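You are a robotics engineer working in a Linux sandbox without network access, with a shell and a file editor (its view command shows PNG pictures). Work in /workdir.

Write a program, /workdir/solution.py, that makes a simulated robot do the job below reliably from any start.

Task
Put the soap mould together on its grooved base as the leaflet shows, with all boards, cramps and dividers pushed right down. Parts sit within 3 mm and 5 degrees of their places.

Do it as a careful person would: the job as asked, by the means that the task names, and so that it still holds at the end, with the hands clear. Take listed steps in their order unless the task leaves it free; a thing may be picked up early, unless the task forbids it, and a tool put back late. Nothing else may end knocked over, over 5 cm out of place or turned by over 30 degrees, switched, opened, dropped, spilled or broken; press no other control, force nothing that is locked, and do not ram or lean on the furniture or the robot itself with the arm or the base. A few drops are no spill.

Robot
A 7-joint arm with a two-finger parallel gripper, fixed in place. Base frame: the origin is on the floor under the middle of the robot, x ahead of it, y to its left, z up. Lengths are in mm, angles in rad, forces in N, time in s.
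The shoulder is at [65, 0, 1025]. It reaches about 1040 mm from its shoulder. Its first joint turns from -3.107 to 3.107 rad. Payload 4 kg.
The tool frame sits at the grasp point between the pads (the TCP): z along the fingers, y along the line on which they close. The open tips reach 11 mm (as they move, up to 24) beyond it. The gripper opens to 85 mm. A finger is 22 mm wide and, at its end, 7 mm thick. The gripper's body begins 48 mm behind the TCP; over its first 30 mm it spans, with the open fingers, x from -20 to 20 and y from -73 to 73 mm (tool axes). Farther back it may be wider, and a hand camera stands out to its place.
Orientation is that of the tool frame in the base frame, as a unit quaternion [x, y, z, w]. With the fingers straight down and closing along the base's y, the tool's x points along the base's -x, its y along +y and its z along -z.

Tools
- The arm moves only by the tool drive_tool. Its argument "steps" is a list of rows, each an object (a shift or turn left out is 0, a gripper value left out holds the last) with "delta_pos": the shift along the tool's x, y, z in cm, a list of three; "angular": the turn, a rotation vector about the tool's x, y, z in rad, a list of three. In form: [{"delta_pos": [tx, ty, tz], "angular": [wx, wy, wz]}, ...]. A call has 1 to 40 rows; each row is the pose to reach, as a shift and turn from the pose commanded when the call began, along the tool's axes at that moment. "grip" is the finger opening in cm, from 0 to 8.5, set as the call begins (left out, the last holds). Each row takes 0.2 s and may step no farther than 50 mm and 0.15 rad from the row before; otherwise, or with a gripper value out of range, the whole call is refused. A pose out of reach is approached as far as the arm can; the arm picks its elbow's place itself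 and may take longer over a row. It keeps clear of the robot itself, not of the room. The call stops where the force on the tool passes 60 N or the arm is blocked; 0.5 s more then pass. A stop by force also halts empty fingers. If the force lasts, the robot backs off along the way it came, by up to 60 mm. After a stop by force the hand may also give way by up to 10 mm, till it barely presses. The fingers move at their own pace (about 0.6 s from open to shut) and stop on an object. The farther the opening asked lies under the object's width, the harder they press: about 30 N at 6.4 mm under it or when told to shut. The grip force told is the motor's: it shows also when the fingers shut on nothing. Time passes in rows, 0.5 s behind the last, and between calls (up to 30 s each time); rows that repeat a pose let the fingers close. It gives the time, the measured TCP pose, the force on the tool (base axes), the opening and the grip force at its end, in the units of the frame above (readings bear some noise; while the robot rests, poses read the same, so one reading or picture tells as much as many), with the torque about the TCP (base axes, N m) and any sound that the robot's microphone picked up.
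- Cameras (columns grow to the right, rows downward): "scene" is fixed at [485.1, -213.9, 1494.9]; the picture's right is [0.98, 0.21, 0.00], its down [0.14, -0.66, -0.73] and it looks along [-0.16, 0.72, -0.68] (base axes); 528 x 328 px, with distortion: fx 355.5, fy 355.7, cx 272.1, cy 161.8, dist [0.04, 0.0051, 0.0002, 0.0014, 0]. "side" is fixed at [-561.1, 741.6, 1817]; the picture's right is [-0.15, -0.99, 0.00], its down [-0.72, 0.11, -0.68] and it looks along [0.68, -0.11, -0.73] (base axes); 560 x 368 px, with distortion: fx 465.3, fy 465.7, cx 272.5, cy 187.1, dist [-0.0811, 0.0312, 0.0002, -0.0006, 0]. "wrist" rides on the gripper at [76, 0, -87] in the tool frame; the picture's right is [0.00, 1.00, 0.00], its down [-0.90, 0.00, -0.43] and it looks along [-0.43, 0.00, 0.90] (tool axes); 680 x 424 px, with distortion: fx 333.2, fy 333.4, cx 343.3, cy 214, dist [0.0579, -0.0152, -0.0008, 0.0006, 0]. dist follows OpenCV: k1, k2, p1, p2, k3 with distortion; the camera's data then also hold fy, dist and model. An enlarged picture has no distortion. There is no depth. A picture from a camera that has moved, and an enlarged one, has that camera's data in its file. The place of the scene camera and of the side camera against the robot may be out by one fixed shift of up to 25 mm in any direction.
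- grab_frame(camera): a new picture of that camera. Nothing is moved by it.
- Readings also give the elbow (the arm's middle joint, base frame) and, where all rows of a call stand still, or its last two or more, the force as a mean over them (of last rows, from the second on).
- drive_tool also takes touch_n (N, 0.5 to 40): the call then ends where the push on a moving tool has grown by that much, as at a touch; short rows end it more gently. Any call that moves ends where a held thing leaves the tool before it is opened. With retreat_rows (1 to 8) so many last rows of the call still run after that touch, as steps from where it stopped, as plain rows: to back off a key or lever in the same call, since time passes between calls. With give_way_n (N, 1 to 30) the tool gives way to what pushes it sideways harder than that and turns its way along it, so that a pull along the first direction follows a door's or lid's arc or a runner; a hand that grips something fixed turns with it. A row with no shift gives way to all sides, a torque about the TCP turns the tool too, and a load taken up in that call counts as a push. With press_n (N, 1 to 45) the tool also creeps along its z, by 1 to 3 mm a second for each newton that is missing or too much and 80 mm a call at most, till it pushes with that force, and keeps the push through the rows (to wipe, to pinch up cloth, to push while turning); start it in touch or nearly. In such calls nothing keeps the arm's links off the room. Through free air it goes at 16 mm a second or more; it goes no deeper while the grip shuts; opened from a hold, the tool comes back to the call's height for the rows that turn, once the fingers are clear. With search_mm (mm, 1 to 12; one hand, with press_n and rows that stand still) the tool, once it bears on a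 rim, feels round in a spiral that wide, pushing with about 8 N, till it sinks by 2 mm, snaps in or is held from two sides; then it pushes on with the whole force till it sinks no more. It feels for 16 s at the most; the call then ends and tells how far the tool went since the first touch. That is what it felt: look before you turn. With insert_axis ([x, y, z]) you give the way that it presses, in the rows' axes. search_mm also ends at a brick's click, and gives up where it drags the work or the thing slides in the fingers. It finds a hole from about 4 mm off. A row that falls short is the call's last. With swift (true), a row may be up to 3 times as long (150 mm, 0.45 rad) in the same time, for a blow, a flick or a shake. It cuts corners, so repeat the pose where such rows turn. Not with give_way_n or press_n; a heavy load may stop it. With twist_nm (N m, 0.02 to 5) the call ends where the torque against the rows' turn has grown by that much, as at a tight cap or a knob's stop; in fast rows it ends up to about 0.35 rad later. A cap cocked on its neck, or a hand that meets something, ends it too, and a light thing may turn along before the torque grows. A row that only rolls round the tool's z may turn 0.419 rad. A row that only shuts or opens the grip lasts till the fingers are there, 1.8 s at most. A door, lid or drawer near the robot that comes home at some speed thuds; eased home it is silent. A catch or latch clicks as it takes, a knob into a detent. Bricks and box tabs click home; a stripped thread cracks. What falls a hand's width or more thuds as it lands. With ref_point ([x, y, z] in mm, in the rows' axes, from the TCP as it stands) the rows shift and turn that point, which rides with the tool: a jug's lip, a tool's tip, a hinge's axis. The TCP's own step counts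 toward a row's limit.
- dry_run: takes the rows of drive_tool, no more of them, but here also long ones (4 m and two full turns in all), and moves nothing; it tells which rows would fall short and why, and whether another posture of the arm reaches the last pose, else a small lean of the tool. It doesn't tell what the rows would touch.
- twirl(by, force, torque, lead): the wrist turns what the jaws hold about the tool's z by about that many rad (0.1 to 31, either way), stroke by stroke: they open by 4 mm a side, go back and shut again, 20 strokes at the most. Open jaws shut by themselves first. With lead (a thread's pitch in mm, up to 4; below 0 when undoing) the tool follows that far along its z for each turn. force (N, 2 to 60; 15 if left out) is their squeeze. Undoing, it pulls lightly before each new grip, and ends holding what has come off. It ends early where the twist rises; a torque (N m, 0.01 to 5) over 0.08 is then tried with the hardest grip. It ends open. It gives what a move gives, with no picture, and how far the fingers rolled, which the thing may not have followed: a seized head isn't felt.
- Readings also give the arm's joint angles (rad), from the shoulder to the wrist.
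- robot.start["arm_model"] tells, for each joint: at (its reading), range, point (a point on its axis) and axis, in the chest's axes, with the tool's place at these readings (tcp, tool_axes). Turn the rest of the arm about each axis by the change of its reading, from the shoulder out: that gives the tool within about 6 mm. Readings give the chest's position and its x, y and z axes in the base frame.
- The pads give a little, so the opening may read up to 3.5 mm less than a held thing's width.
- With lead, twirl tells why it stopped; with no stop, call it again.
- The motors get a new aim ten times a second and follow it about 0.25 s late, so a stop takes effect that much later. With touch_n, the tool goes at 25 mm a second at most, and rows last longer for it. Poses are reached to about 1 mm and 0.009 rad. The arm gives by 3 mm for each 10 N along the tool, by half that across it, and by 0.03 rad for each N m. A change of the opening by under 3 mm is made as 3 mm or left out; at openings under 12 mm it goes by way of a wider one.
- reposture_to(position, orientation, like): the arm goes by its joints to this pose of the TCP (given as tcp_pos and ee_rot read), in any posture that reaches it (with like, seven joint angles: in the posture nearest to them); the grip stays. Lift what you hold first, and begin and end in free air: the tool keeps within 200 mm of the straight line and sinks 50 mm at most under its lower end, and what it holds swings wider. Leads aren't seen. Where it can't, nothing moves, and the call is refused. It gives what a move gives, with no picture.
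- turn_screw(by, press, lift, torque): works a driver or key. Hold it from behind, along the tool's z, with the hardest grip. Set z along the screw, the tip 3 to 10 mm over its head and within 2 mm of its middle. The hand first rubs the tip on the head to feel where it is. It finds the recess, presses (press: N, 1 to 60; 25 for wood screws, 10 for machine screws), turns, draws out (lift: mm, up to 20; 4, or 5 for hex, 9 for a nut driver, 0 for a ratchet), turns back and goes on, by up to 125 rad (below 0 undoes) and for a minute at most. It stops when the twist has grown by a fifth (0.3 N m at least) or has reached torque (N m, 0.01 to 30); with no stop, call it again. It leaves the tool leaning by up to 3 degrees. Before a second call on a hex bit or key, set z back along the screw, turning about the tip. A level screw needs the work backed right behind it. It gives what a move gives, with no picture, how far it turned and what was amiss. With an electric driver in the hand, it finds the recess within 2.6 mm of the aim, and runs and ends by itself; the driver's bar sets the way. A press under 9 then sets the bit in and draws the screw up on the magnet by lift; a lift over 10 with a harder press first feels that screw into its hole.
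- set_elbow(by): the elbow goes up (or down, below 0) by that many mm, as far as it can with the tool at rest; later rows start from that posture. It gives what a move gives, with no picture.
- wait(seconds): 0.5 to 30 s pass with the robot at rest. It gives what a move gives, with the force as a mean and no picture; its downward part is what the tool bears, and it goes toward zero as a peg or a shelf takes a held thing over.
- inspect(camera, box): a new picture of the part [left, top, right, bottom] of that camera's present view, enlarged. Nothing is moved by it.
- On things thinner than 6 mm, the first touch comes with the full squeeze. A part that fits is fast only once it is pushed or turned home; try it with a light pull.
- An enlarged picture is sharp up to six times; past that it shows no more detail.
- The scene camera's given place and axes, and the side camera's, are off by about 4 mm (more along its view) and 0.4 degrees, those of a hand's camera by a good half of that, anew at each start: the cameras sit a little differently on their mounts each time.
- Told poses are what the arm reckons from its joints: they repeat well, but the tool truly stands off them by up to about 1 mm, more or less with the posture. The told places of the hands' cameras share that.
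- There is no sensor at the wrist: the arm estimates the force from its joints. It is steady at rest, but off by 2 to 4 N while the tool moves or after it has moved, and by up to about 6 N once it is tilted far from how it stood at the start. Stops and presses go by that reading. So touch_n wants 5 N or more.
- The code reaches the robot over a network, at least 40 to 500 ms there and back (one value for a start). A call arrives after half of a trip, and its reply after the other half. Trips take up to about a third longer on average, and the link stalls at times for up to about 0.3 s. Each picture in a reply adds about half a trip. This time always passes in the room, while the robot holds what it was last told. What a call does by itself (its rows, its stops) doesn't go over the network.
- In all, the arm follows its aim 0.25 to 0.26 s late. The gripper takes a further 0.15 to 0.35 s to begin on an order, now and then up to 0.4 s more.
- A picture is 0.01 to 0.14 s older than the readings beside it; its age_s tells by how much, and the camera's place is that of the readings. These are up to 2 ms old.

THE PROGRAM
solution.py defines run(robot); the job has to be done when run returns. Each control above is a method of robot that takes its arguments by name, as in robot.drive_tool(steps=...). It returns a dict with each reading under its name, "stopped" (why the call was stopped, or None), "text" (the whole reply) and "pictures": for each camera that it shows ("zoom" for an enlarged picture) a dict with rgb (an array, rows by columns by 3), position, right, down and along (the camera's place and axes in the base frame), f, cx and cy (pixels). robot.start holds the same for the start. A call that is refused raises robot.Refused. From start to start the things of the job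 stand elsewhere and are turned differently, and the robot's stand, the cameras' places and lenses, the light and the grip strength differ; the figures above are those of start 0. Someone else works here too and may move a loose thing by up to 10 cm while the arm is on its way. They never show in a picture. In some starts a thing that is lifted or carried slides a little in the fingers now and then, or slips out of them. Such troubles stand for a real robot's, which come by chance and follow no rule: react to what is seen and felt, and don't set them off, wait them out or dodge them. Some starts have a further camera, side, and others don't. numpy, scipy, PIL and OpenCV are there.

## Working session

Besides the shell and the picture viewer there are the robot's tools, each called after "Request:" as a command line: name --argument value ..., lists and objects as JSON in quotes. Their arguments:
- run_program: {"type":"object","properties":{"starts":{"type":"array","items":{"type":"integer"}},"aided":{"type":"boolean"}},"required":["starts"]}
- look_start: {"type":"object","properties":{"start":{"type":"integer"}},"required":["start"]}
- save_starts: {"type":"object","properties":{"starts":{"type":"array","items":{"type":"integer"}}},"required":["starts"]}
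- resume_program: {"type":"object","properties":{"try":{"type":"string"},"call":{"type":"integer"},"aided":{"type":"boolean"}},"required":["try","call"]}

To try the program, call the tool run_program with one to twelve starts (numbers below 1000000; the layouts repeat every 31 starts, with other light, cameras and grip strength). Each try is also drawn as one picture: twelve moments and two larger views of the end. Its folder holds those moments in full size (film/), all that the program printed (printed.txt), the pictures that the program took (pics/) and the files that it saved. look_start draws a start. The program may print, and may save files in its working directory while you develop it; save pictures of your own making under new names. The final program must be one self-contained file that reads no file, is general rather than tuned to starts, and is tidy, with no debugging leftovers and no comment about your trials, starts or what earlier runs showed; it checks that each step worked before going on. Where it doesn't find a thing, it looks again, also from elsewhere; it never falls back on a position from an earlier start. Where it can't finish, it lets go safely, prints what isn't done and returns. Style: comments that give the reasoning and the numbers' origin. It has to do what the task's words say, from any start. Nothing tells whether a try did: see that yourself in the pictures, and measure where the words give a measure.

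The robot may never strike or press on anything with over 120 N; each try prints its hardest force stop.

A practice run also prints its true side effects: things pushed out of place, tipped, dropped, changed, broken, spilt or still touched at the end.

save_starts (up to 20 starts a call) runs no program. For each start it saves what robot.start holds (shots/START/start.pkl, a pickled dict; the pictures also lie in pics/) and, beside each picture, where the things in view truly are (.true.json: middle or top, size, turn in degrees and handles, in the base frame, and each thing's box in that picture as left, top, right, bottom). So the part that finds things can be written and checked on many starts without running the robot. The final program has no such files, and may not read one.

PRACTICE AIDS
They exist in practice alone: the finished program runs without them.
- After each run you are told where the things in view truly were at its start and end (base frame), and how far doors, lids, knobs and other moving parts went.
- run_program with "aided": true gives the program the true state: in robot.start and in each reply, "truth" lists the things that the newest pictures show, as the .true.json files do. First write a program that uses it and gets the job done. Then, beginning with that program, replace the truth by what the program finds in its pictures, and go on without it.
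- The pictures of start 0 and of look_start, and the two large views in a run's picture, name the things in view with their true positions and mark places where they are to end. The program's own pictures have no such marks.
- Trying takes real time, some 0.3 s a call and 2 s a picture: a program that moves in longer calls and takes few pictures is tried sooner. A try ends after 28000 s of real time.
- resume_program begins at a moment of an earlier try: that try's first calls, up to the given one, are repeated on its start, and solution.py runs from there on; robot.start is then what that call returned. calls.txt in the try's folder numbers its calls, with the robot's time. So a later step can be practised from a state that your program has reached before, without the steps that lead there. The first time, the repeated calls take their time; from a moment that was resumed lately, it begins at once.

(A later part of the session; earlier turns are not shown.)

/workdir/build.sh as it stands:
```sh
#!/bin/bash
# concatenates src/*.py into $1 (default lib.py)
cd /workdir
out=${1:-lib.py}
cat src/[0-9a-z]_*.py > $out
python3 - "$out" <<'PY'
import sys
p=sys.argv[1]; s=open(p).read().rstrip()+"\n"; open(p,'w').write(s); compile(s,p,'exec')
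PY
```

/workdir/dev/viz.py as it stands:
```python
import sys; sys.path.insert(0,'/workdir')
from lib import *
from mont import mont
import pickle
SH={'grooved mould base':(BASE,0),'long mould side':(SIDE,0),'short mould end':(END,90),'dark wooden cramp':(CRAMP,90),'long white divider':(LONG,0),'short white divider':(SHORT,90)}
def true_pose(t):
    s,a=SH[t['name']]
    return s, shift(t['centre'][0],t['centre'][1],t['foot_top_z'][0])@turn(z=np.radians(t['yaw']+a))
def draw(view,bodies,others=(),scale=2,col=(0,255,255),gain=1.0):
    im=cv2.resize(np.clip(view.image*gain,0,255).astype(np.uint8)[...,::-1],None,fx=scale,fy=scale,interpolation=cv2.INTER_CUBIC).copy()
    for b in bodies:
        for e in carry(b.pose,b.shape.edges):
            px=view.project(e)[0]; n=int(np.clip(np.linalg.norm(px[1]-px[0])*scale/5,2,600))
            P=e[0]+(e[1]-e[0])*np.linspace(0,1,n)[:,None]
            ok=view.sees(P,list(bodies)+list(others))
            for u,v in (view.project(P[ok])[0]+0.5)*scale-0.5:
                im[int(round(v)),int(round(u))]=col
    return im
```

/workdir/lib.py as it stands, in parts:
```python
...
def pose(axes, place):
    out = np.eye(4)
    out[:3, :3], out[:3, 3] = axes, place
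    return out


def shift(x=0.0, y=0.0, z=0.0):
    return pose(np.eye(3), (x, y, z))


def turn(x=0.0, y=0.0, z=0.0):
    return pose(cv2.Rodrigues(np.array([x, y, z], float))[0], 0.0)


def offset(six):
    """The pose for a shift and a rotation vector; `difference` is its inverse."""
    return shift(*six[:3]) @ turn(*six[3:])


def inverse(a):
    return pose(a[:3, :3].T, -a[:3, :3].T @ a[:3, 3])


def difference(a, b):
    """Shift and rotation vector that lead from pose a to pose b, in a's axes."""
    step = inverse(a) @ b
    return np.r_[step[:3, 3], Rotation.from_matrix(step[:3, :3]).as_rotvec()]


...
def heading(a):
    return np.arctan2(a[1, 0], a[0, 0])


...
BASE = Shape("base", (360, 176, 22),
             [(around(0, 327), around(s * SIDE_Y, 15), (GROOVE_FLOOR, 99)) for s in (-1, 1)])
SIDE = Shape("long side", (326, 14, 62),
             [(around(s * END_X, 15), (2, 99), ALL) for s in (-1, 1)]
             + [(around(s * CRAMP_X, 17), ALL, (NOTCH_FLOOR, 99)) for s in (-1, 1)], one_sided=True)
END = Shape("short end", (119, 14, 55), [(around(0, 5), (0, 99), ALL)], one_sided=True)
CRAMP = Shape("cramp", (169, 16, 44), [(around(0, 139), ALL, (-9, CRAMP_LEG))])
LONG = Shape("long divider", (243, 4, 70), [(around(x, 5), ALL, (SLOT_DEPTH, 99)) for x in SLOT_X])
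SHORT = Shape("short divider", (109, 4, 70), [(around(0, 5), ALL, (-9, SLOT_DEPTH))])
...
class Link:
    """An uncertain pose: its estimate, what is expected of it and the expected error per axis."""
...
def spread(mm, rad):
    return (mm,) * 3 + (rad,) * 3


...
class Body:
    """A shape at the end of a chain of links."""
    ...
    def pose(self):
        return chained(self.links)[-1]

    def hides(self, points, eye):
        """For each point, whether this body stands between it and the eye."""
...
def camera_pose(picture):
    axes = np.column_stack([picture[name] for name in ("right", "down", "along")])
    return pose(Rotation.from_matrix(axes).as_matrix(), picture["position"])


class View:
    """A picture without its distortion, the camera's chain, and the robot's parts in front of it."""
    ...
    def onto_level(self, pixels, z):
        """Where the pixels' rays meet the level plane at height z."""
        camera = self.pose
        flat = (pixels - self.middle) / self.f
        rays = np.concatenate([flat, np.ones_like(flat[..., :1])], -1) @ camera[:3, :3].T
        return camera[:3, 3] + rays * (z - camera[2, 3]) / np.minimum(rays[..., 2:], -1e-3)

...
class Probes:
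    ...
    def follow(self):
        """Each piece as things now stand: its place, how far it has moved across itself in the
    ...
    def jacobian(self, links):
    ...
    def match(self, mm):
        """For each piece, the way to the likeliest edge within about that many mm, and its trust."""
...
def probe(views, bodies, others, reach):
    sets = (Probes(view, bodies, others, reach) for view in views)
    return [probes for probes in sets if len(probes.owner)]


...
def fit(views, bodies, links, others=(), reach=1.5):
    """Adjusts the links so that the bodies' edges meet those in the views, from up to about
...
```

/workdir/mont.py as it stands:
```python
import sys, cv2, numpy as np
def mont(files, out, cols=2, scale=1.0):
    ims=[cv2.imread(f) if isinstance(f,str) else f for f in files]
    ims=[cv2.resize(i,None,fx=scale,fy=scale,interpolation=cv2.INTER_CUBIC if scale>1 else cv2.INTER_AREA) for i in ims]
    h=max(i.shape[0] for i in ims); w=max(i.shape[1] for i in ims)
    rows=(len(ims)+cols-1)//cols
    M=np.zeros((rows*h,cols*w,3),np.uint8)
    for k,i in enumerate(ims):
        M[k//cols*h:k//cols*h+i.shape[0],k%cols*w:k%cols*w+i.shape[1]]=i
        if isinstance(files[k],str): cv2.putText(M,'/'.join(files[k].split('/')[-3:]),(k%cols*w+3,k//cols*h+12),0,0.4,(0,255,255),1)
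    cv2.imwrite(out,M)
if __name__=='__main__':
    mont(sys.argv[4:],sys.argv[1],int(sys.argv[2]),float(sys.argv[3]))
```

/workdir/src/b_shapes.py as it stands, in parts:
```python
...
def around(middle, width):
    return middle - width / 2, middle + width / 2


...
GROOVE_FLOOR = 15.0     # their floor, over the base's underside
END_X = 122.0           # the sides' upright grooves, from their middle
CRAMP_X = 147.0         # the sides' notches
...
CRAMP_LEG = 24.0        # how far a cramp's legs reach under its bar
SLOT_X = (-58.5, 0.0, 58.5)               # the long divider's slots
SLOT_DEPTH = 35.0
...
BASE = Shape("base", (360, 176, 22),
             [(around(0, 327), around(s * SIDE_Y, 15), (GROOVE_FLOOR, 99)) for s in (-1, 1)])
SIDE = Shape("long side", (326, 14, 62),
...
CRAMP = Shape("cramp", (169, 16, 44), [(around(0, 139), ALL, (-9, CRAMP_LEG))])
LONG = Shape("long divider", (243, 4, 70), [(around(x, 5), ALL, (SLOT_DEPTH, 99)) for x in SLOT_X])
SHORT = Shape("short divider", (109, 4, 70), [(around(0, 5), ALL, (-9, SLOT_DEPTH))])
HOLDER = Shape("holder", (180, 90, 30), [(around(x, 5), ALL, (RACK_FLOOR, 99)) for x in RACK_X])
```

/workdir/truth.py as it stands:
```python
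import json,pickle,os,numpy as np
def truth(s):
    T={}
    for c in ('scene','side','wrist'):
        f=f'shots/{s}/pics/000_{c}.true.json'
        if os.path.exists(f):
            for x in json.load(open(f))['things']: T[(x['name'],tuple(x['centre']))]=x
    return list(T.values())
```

```bash
cd /workdir && echo $PYTHONPATH; python3 dev/t1.py
```

```text
0.47052693367004395 [-2.78547151e+00 -1.47817595e-01 -1.89510647e+00 -2.08949329e-03
  3.93720645e-03 -2.77277859e-03]
base (np.float64(0.6642920102443689), np.float64(839.0950889984382))
long side (np.float64(0.7141363263988705), np.float64(499.49197025662176)) (np.float64(0.6139461318993847), np.float64(517.4634564446561))
short end (np.float64(0.5764777944138213), np.float64(297.3280311333709)) (np.float64(0.6942018899046376), np.float64(323.0773388766303))
cramp (np.float64(0.6061441719956583), np.float64(322.88153294510283))
long side (np.float64(0.6623128969506863), np.float64(463.05203724801686)) (np.float64(0.5646427766718152), np.float64(478.2627338129851))
short end (np.float64(0.7051058840102916), np.float64(118.76419643000187)) (np.float64(0.7415794822111403), np.float64(109.89242243100287))
cramp (np.float64(0.5403300502165422), np.float64(356.7985814337431))
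long divider (np.float64(0.5765458957001108), np.float64(713.5423707503921))
short divider (np.float64(0.5565162569211124), np.float64(318.3276175688135))
short divider (np.float64(0.6081149652493874), np.float64(239.3175374328807))
short divider (np.float64(0.5535481096169171), np.float64(205.24232164661984))
1.0916874408721924 [-2.49486047e+00 -5.36806886e-01 -2.59842012e+00 -2.80757176e-03
  4.28596780e-03 -2.04758511e-03]
2.16579008102417 [-2.57768743e+00 -6.39600875e-01 -2.60986630e+00 -3.03704615e-03
  4.44867143e-03 -1.87086937e-03]
base [-0.627  1.091 -1.115  0.     0.     0.002]
long side [-0.39   1.084 -1.267 -0.     0.    -0.006]
short end [ 0.37  -2.55  -1.245 -0.    -0.    -0.004]
cramp [ 0.777 -0.532 -0.652 -0.    -0.     0.004]
long side [ 0.012  1.289 -1.407  0.    -0.    -0.004]
short end [-2.463 -0.858 -1.225  0.     0.     0.003]
cramp [ 0.356 -0.272 -0.881 -0.     0.     0.004]
long divider [ 1.43e+00  2.44e-01 -8.88e-01 -0.00e+00 -0.00e+00  1.00e-03]
short divider [ 1.359e+00  7.650e-01 -9.570e-01 -0.000e+00 -0.000e+00  1.000e-03]
short divider [ 1.522e+00 -3.300e-02 -8.940e-01 -0.000e+00  0.000e+00  1.000e-03]
short divider [ 0.909 -0.367 -0.792  0.    -0.     0.001]
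0 [ 0.22 -0.03  0.98 -1.81 -1.27  0.09]
1 [-0.24  0.11  0.75 -1.47 -1.05  0.06]
2 [-0.43  0.03  0.49 -0.54 -1.17 -0.64]
3 [-0.46 -0.31  0.73 -2.51 -0.9  -0.04]
4 [ 0.61 -0.09  0.9  -0.2  -2.6   1.37]
5 [ 0.3  -0.1   0.27 -0.04 -1.41  0.17]
6 [ 0.11  0.44 -0.49 -1.55 -1.15  2.15]
7 [ 0.43  0.15  0.23  0.21 -0.53  0.6 ]
8 [ 0.01 -0.08 -0.9  -0.1   0.54  0.41]
9 [ 0.66  0.02  0.51 -0.93  1.26  1.5 ]
10 [-0.12  0.09  0.14 -0.4   3.24  2.1 ]
11 [-0.19  0.06 -0.75 -0.5  -0.76 -1.14]
12 [ 0.13  0.3  -0.9   0.85 -2.7  -1.47]
13 [-0.45 -0.14  0.07  0.27 -0.76  0.46]
14 [-0.54  0.09 -0.05  1.54 -1.04  0.96]
15 [ 0.32 -0.22  0.86  0.57  0.89  1.86]
16 [-0.67 -0.16 -0.02  1.45  3.21  1.76]
17 [-1.39  0.25 -1.01 -0.45 -0.5  -0.58]
18 [-0.77  0.42 -1.51  0.55 -3.72 -0.3 ]
19 [-0.61 -0.04  0.13  2.21  2.34 -0.72]
20 [-0.12  0.07 -0.57  1.59  0.05 -0.98]
21 [-0.23 -0.43 -0.01  2.48  1.37 -0.29]
22 [-0.29 -1.   -1.5   1.    0.69  0.71]
23 [-0.26  0.15  0.13  2.11 -0.03  0.71]
24 [-0.04  0.04 -0.62  2.29 -1.46  0.23]
25 [ 0.13  0.34  1.01 -0.15  0.64 -0.11]
26 [ 0.2   0.13  0.71 -1.8  -1.   -0.1 ]
27 [ 0.06 -0.07  0.46 -0.3   1.04 -0.36]
28 [-0.39 -0.32 -0.34 -0.59  1.19 -0.33]
29 [-0.46  0.19 -0.39  0.05  1.52  0.02]
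30 [-0.7  -0.36 -0.76  0.74  2.28  0.43]
31 [ 0.08  0.18  0.64  0.22  1.29 -0.42]
32 [ 0.48 -0.15 -0.02 -0.63 -1.01 -0.34]
33 [ 0.81  1.01 -0.3   1.69 -2.   -2.91]
34 [ 0.85 -1.37  0.39 -3.09 -1.9   1.41]
35 [ 0.67  0.35  0.83 -1.35  0.61 -1.41]
36 [ 0.44  0.38  0.52 -0.92  0.84 -0.99]
37 [ 0.47 -0.12  0.06 -0.45  0.37 -1.13]
38 [-0.16 -0.07 -0.69  0.3   2.23 -0.28]
39 [ 0.67  0.27  0.25 -0.33  1.56 -1.63]
40 [ 0.81  0.02 -0.27 -0.14 -0.04 -0.89]
```

View /workdir/tmp/a.png

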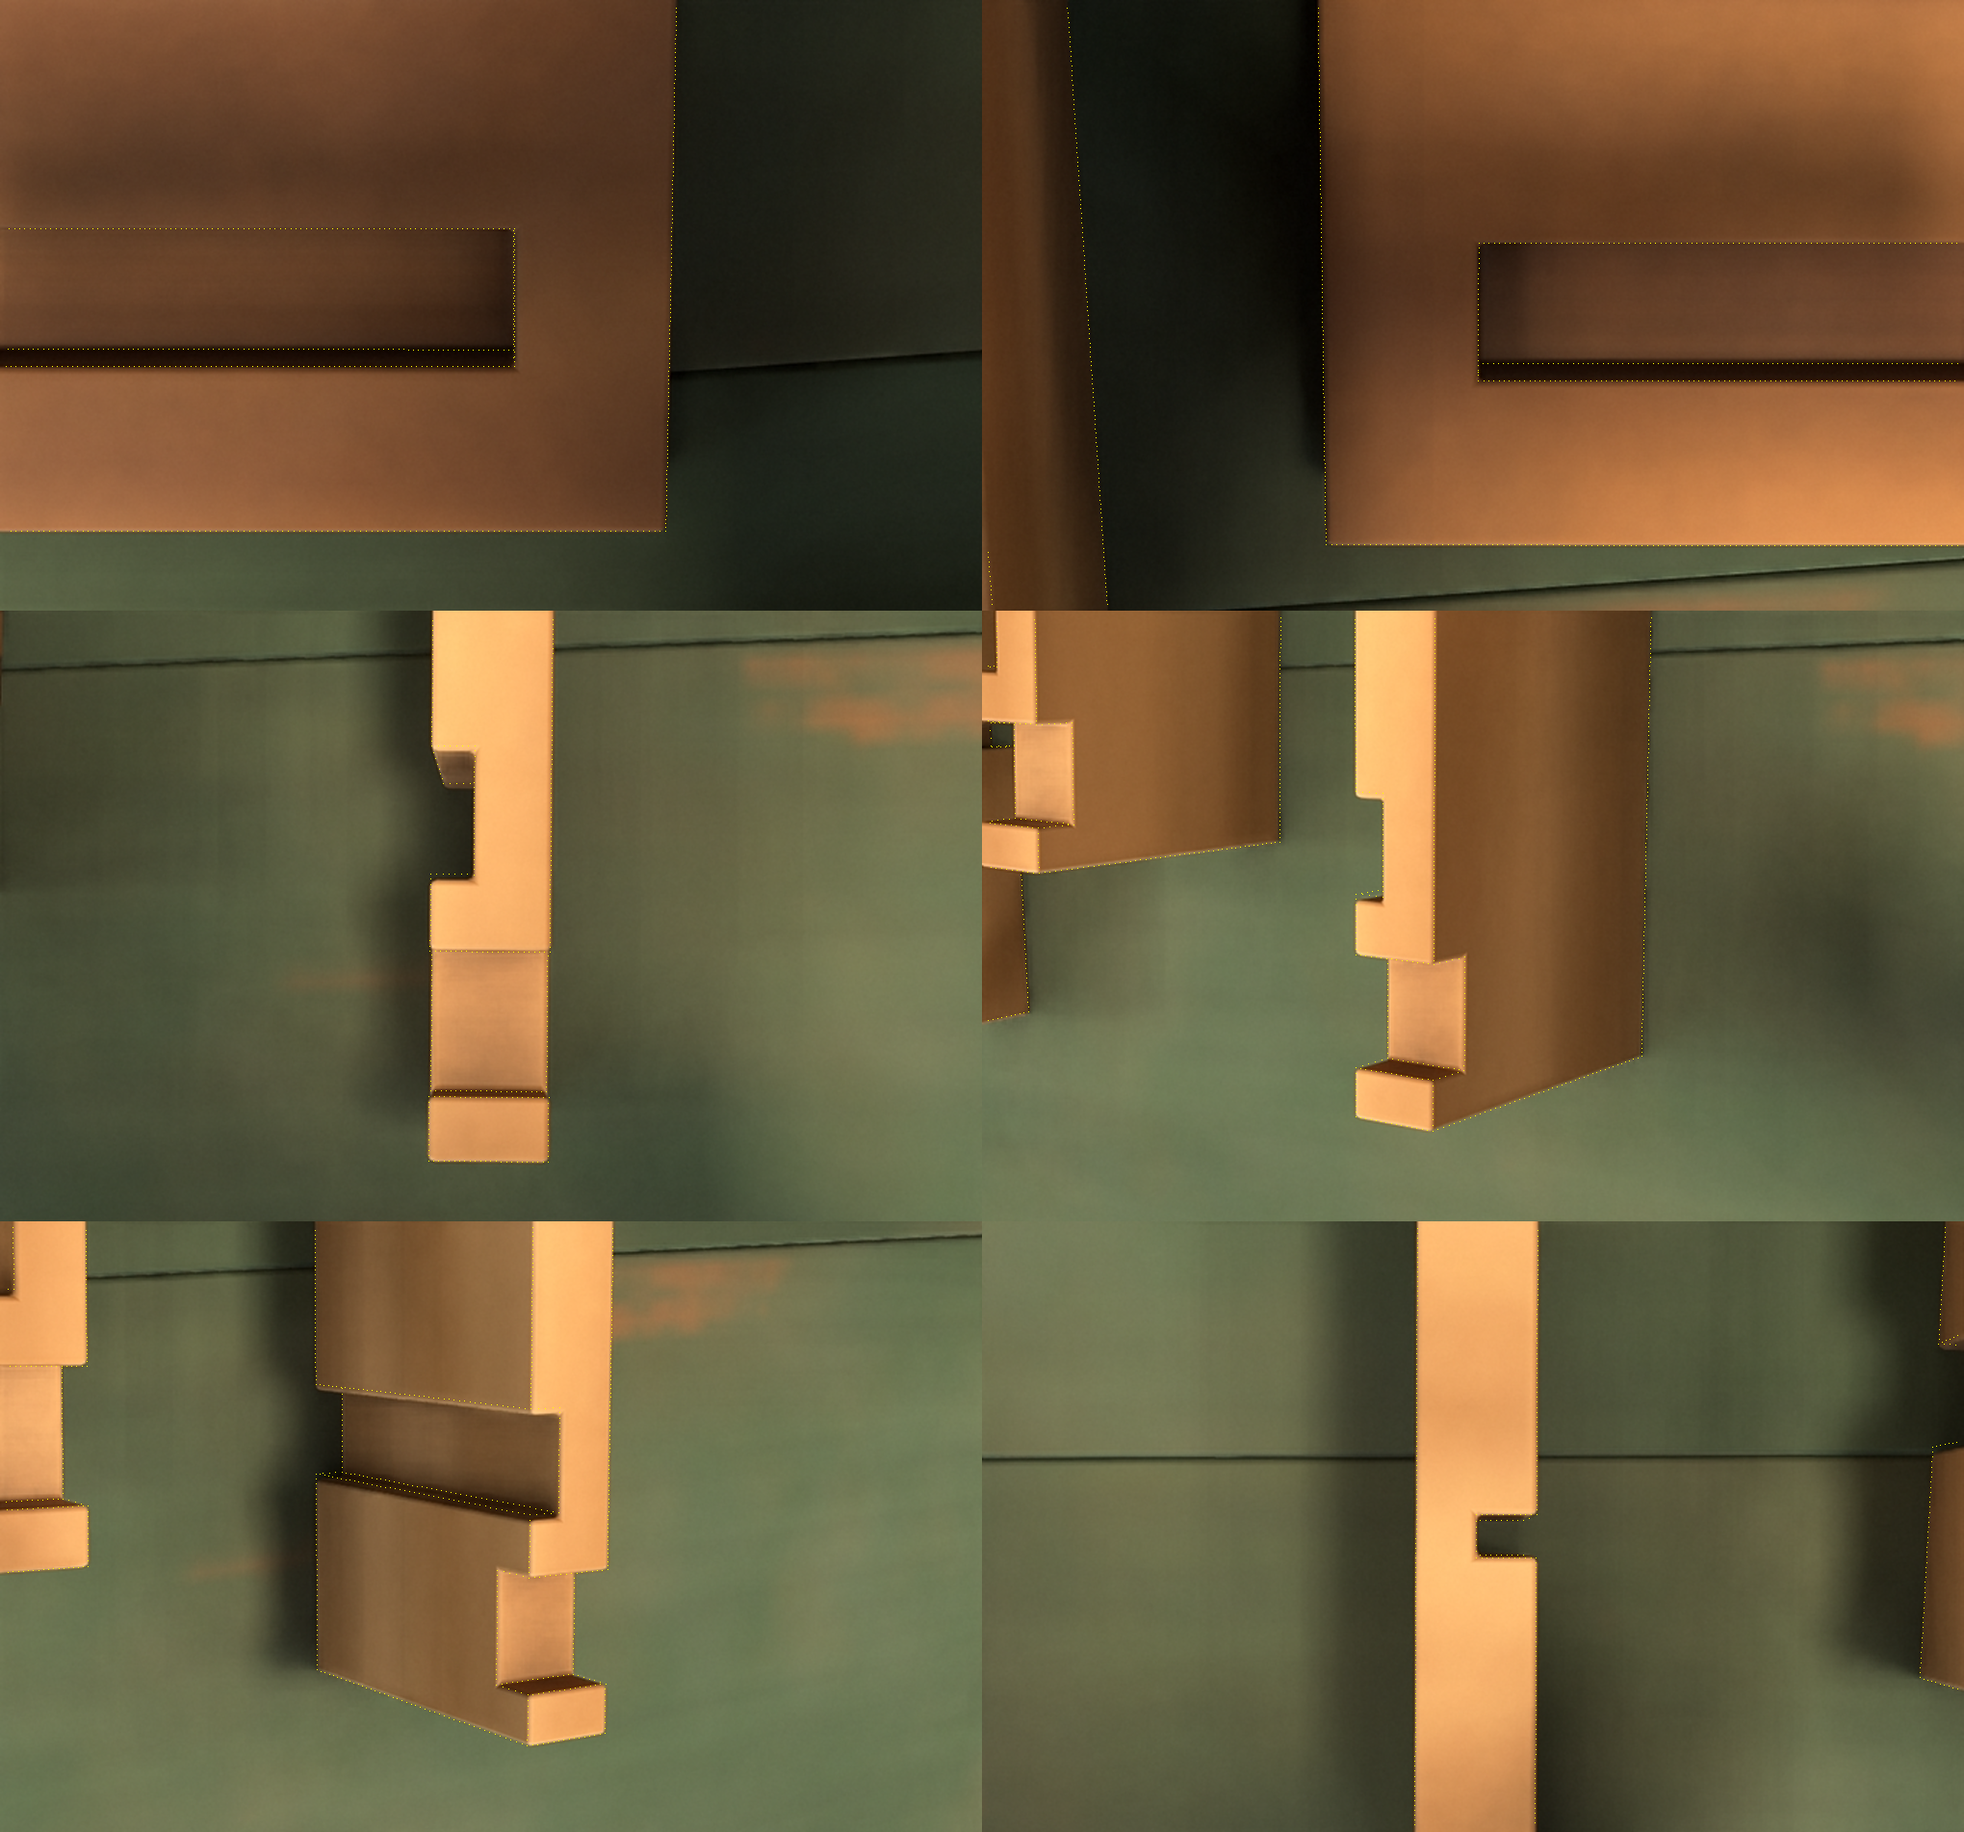

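View /workdir/tmp/b.png

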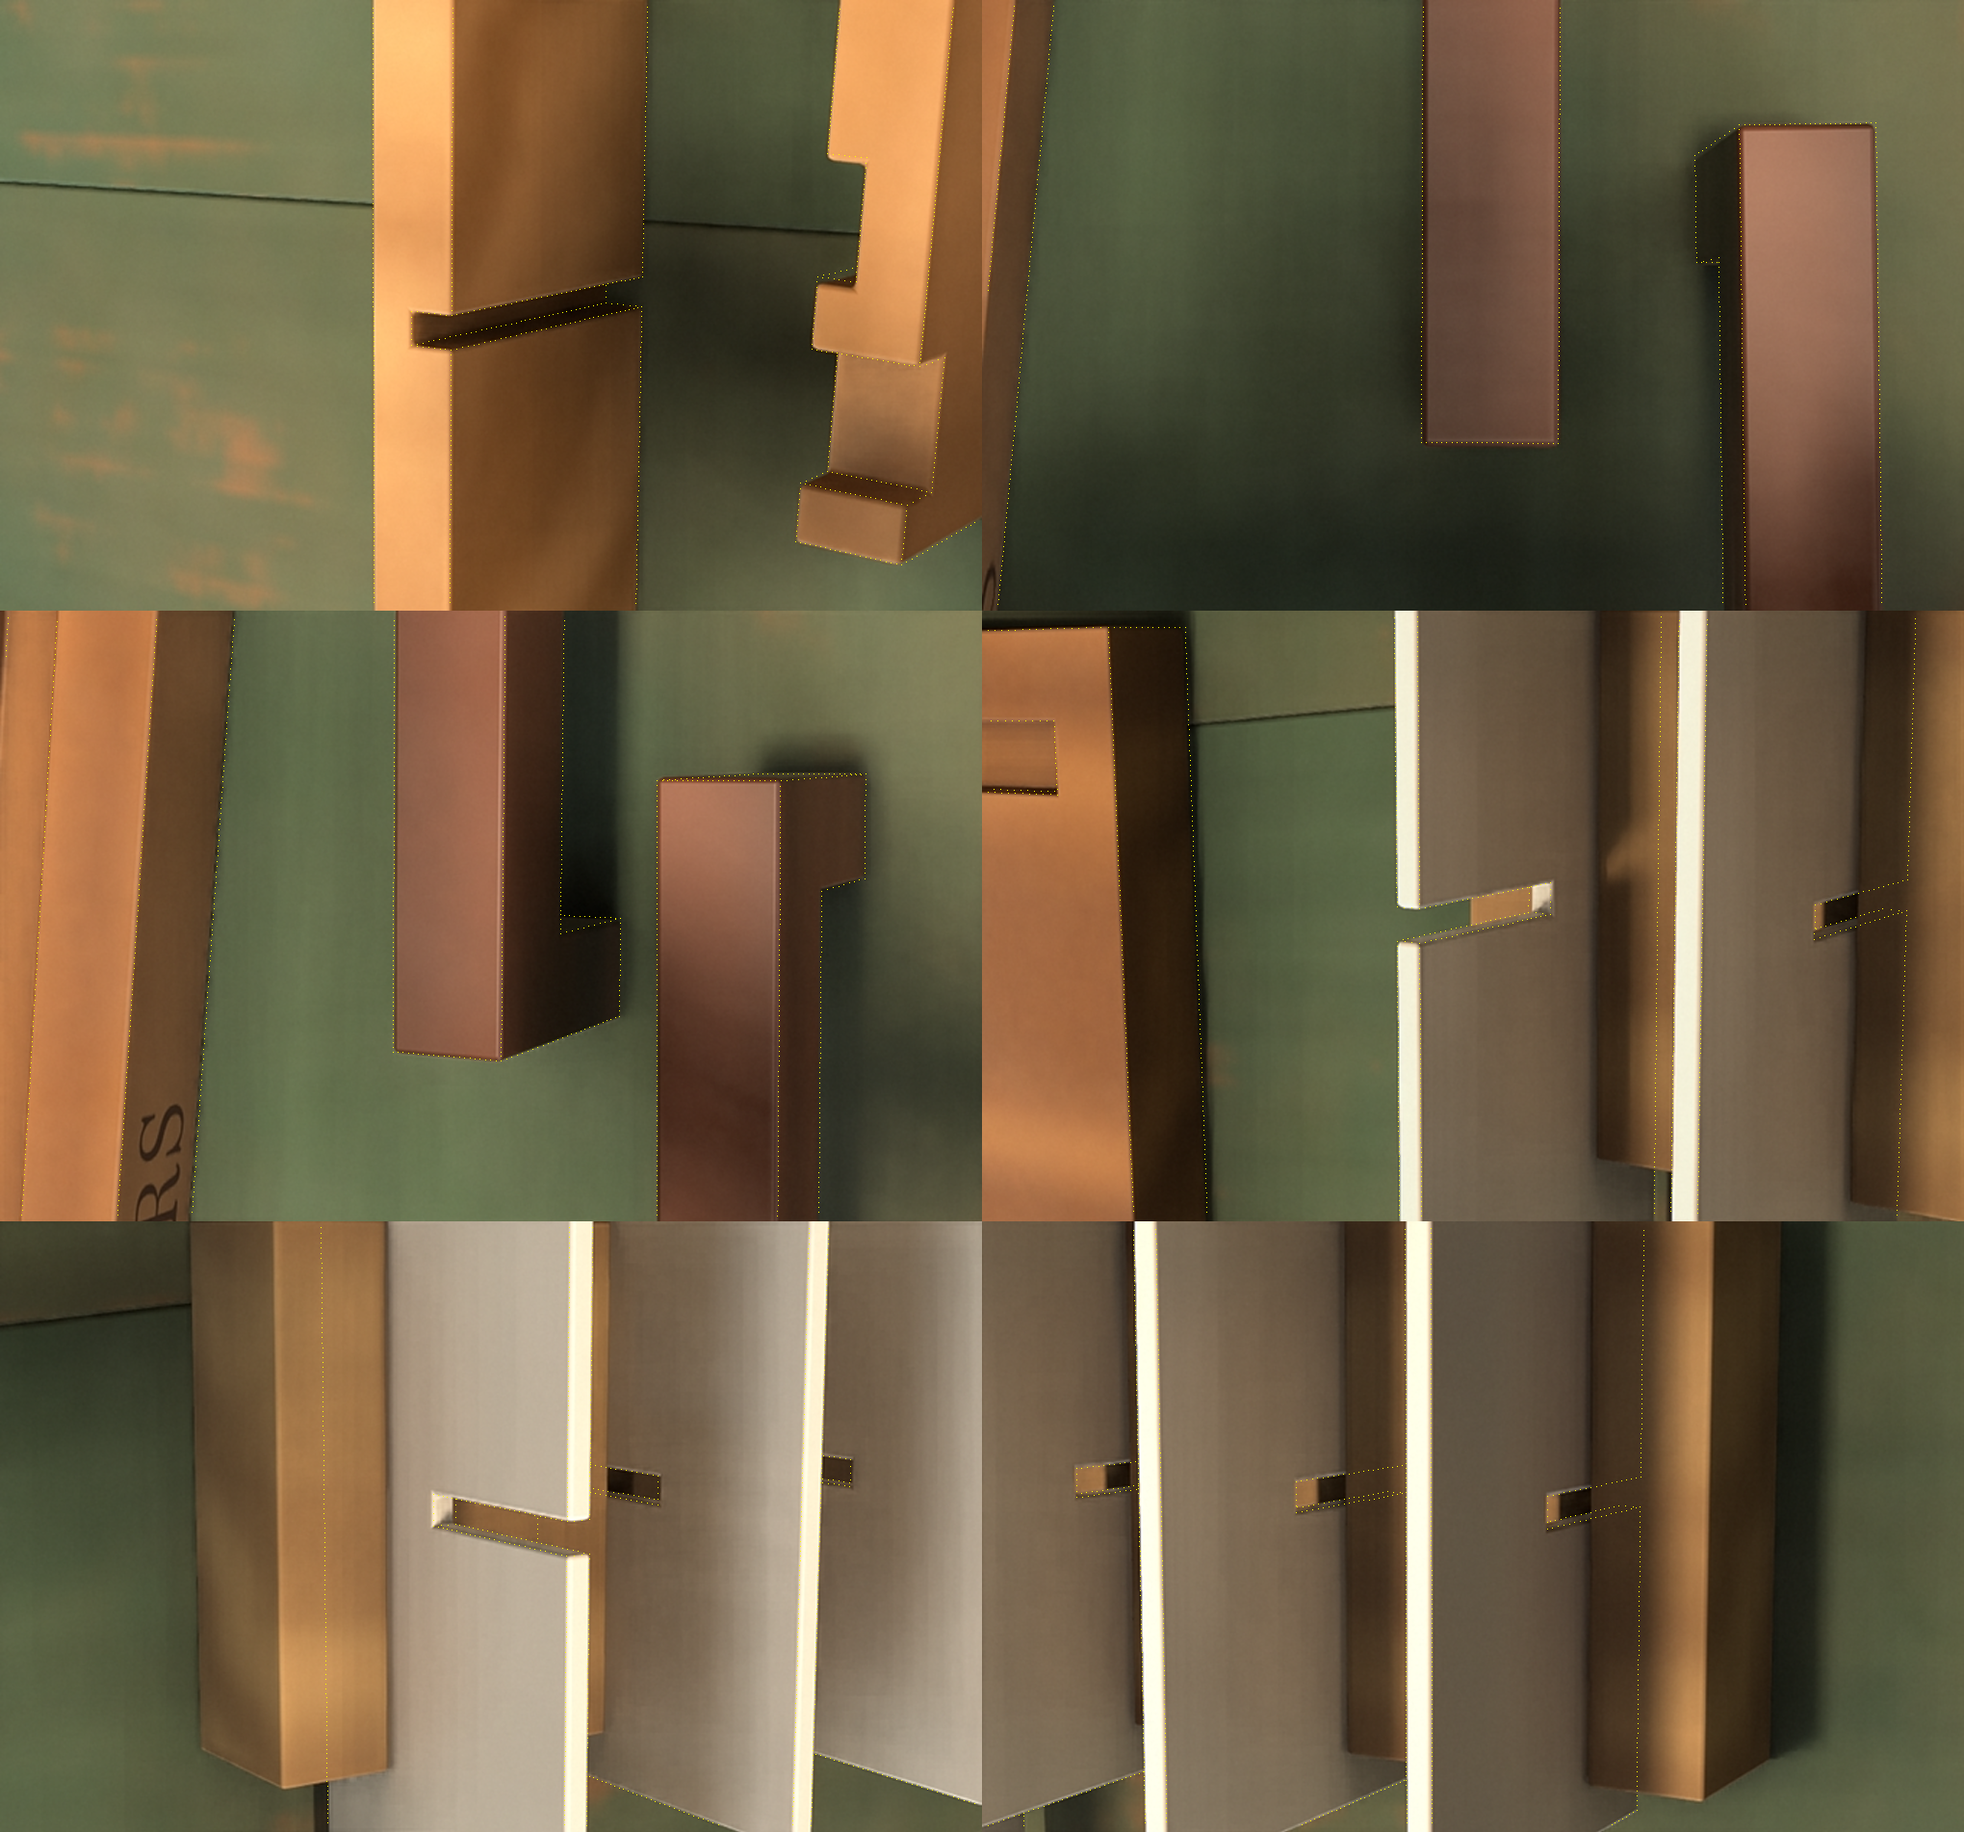

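```bash
cd /workdir && cat >> dev/viz.py <<'EOF'
TOLD_MOUNT=pose(Rotation.from_matrix(np.array([[0,-.9027,-.4303],[1,0,0],[0,-.4303,.9027]])).as_matrix(),(75.5,0.3,-87.4))
def wrist_views(L,mount):
    views=[];hands=[]
    for l in L:
        P=l['pic']
        if 'dist' in P:
            cam=camera_pose(P); hand=Link(cam@inverse(TOLD_MOUNT),spread(0.3,0.001)); hands.append(hand)
        views.append(View(P,[hand,mount,Link(inverse(cam)@camera_pose(P),spread(1,1))]))
    return views,hands
EOF
cat > dev/t2.py <<'EOF'
from viz import *
L=pickle.load(open('runs/006_start23/log.pkl','rb'))
m,poses,names,_=pickle.load(open('tmp/t1.pkl','rb'))
mount=Link(TOLD_MOUNT,spread(2.5,0.005)); mount.value=TOLD_MOUNT@m
views,hands=wrist_views(L,mount)
S={s.name:s for s in (BASE,SIDE,END,CRAMP,LONG,SHORT)}
table=Link(shift(z=poses[0][2,3]),(1e-3,1e-3,10,1e-5,1e-5,1e-5))
bodies=[]
for n,p in zip(names,poses):
    d='divider' in n
    bodies.append(Body(S[n],[table,Link(shift(p[0,3],p[1,3],8*d)@turn(z=heading(p)),(2,2,0.01,0.02 if d else 1e-5,1e-5,0.02))]))
links=[mount,table]+[b.links[1] for b in bodies]+hands
for i in range(2): fit(views,bodies,links,reach=1)
print(difference(TOLD_MOUNT,mount.value)*spread(1,1000),table.value[2,3])
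H=np.array([difference(h.expected,h.value)*spread(1,1000) for h in hands]); print(H.std(0))
zv=[v for v in views]
sets=probe(zv,bodies,(),2)
keys={}; rows=[]
for p in sets:
    J=p.jacobian(links); _,_,gain=p.follow(); miss,trust=p.match(0.7)
    alle=np.concatenate([b.shape.edges for b in bodies])
    for i in range(len(miss)):
        b=bodies[p.owner[i]]; e=alle[p.edge[i]]; ex={}
        for a in range(3):
            if e[0,a]==e[1,a] and not (a==2 and e[0,a]==0):
                v=e[0,a]; sg=1 if v>=0 else -1
                k=keys.setdefault((b.shape.name,'xyz'[a],abs(v)),len(keys)); ex[k]=sg*gain[i]@b.pose[:3,a]
        rows.append((J[i],ex,miss[i],trust[i]*p.weight[i]*(1 if p.view.f>500 else 0.5)))
n=len(links)*6
A=np.zeros((len(rows),n+len(keys))); y=np.array([r[2] for r in rows]); w=np.array([r[3] for r in rows])/0.09
for i,r in enumerate(rows):
    A[i,:n]=r[0]
    for k,v in r[1].items(): A[i,n+k]=v
prior=np.r_[np.concatenate([l.spread for l in links]),np.full(len(keys),1.0)]**-2.
pull=prior*np.r_[np.concatenate([difference(l.value,l.expected) for l in links]),np.zeros(len(keys))]
ww=w
for it in range(8):
    N=(A.T*ww)@A+np.diag(prior); x=np.linalg.solve(N,(A.T*ww)@y+pull); r=y-A@x; ww=w/(1+(r/0.7)**2)
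print('res',np.sqrt((ww*r*r).sum()/ww.sum()))
sd=np.sqrt(np.diag(np.linalg.inv(N)))
for k in sorted(keys): print(k[0],k[1],k[2],'-> %.2f +- %.2f'%(k[2]+x[n+keys[k]],sd[n+keys[k]]))
EOF
python3 dev/t2.py
```

```text
[-2.71226372 -0.67355854 -2.46221262 -2.68406534  4.33653556 -2.21074832] 740.1992150403322
[0.42094362 0.47108071 0.75643485 1.6169701  1.69883706 1.3237733 ]
res 0.3073358556028544
base x 163.5 -> 163.75 +- 0.06
base x 180.0 -> 179.97 +- 0.06
base y 54.5 -> 54.48 +- 0.02
base y 69.5 -> 69.63 +- 0.03
base y 88.0 -> 88.01 +- 0.03
base z 15.0 -> 14.38 +- 0.06
base z 22.0 -> 21.30 +- 0.04
cramp x 69.5 -> 69.52 +- 0.05
cramp x 84.5 -> 84.24 +- 0.05
cramp y 8.0 -> 7.87 +- 0.01
cramp z 24.0 -> 24.21 +- 0.06
cramp z 44.0 -> 43.69 +- 0.06
long divider x 2.5 -> 2.57 +- 0.01
long divider x 56.0 -> 56.39 +- 0.03
long divider x 61.0 -> 61.64 +- 0.04
long divider x 121.5 -> 121.55 +- 0.06
long divider y 2.0 -> 1.97 +- 0.01
long divider z 35.0 -> 33.69 +- 0.05
long divider z 70.0 -> 69.39 +- 0.05
long side x 114.5 -> 115.13 +- 0.15
long side x 129.5 -> 129.85 +- 0.15
long side x 138.5 -> 138.59 +- 0.15
long side x 155.5 -> 155.71 +- 0.15
long side x 163.0 -> 163.10 +- 0.15
long side y 2.0 -> 1.92 +- 0.02
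long side y 7.0 -> 6.94 +- 0.01
long side z 54.0 -> 53.42 +- 0.04
long side z 62.0 -> 61.49 +- 0.04
short divider x 2.5 -> 2.50 +- 0.01
short divider x 54.5 -> 54.39 +- 0.03
short divider y 2.0 -> 1.94 +- 0.01
short divider z 35.0 -> 35.11 +- 0.06
short divider z 70.0 -> 69.38 +- 0.05
short end x 2.5 -> 2.52 +- 0.01
short end x 59.5 -> 59.39 +- 0.06
short end y 0.0 -> -0.04 +- 0.03
short end y 7.0 -> 6.92 +- 0.01
short end z 55.0 -> 54.49 +- 0.05
```

```bash
cd /workdir && python3 - <<'EOF'
import re
s=open('src/b_shapes.py').read()
s=s.replace("END_X = 122.0 ","END_X = 122.5 ").replace("SLOT_X = (-58.5, 0.0, 58.5) ","SLOT_X = (-59.0, 0.0, 59.0) ")
s=s.replace("(around(0, 327), around","(around(0, 327.4), around")
s=s.replace("(SLOT_DEPTH, 99)) for x in SLOT_X","(SLOT_DEPTH - 0.5, 99)) for x in SLOT_X").replace("(-9, SLOT_DEPTH))","(-9, SLOT_DEPTH + 0.5))")
s+='''
class Hand:
    """The gripper at some opening, as boxes in the tool frame."""

    def __init__(self, opening):
        pad = opening / 2
        # The tips swing on an arc, from 11 mm beyond the TCP when open to 24 mm when shut.
        self.tip = 24 - 13 * (opening / 85) ** 3
        finger = np.array([[(-11, pad, self.tip - 40), (11, pad + 8, self.tip)],
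                           [(-11, pad, self.tip - 50), (11, pad + 15, self.tip - 19)],
                           [(-14, pad, self.tip - 60), (14, pad + 32, self.tip - 36)],
                           [(-20, pad / 3, -90), (20, min(pad + 50, 73), self.tip - 42)]])
        other = np.sort(finger * [1, -1, 1], axis=1)
        self.boxes = np.array([*finger, *other, [(-40, -45, -310), (40, 45, -70)]])

'''
open('src/b_shapes.py','w').write(s)
EOF
./build.sh; cat > dev/t3.py <<'EOF'
from viz import *
ims=[]
seen=set()
for f in ('runs/007_start23/log.pkl','runs/013_start0/log.pkl'):
  for l in pickle.load(open(f,'rb')):
    P=l['pic']
    if 'dist' in P and P['rgb'].shape[1]==680 and round(l['w']/5) not in seen:
        seen.add(round(l['w']/5)); print(l['tag'],l['w'])
        mount=Link(TOLD_MOUNT,spread(2.5,0.005))
        if '23' in f: mount.value=TOLD_MOUNT@offset([-2.7,-.67,-2.46,-.0027,.0043,-.0022])
        (v,),(h,)=wrist_views([l],mount)
        uv=np.stack(np.meshgrid(np.arange(680.),np.arange(424.)),-1).reshape(-1,2)
        X=v.onto_level(uv,600)
        m=Body(Hand(l['w']),[h]).hides(X,v.pose[:3,3]).reshape(424,680)
        im=(255*(np.clip(v.image,0,255)/255)**0.6).astype(np.uint8)[...,::-1].copy()
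        im[m^ndimage.binary_erosion(m)]=(0,255,255); ims.append(im)
mont(ims,'tmp/a.png',2)
EOF
python3 dev/t3.py
```

```text
hover 33.6
shut 14.1
after 30.3
survey 85.2
```

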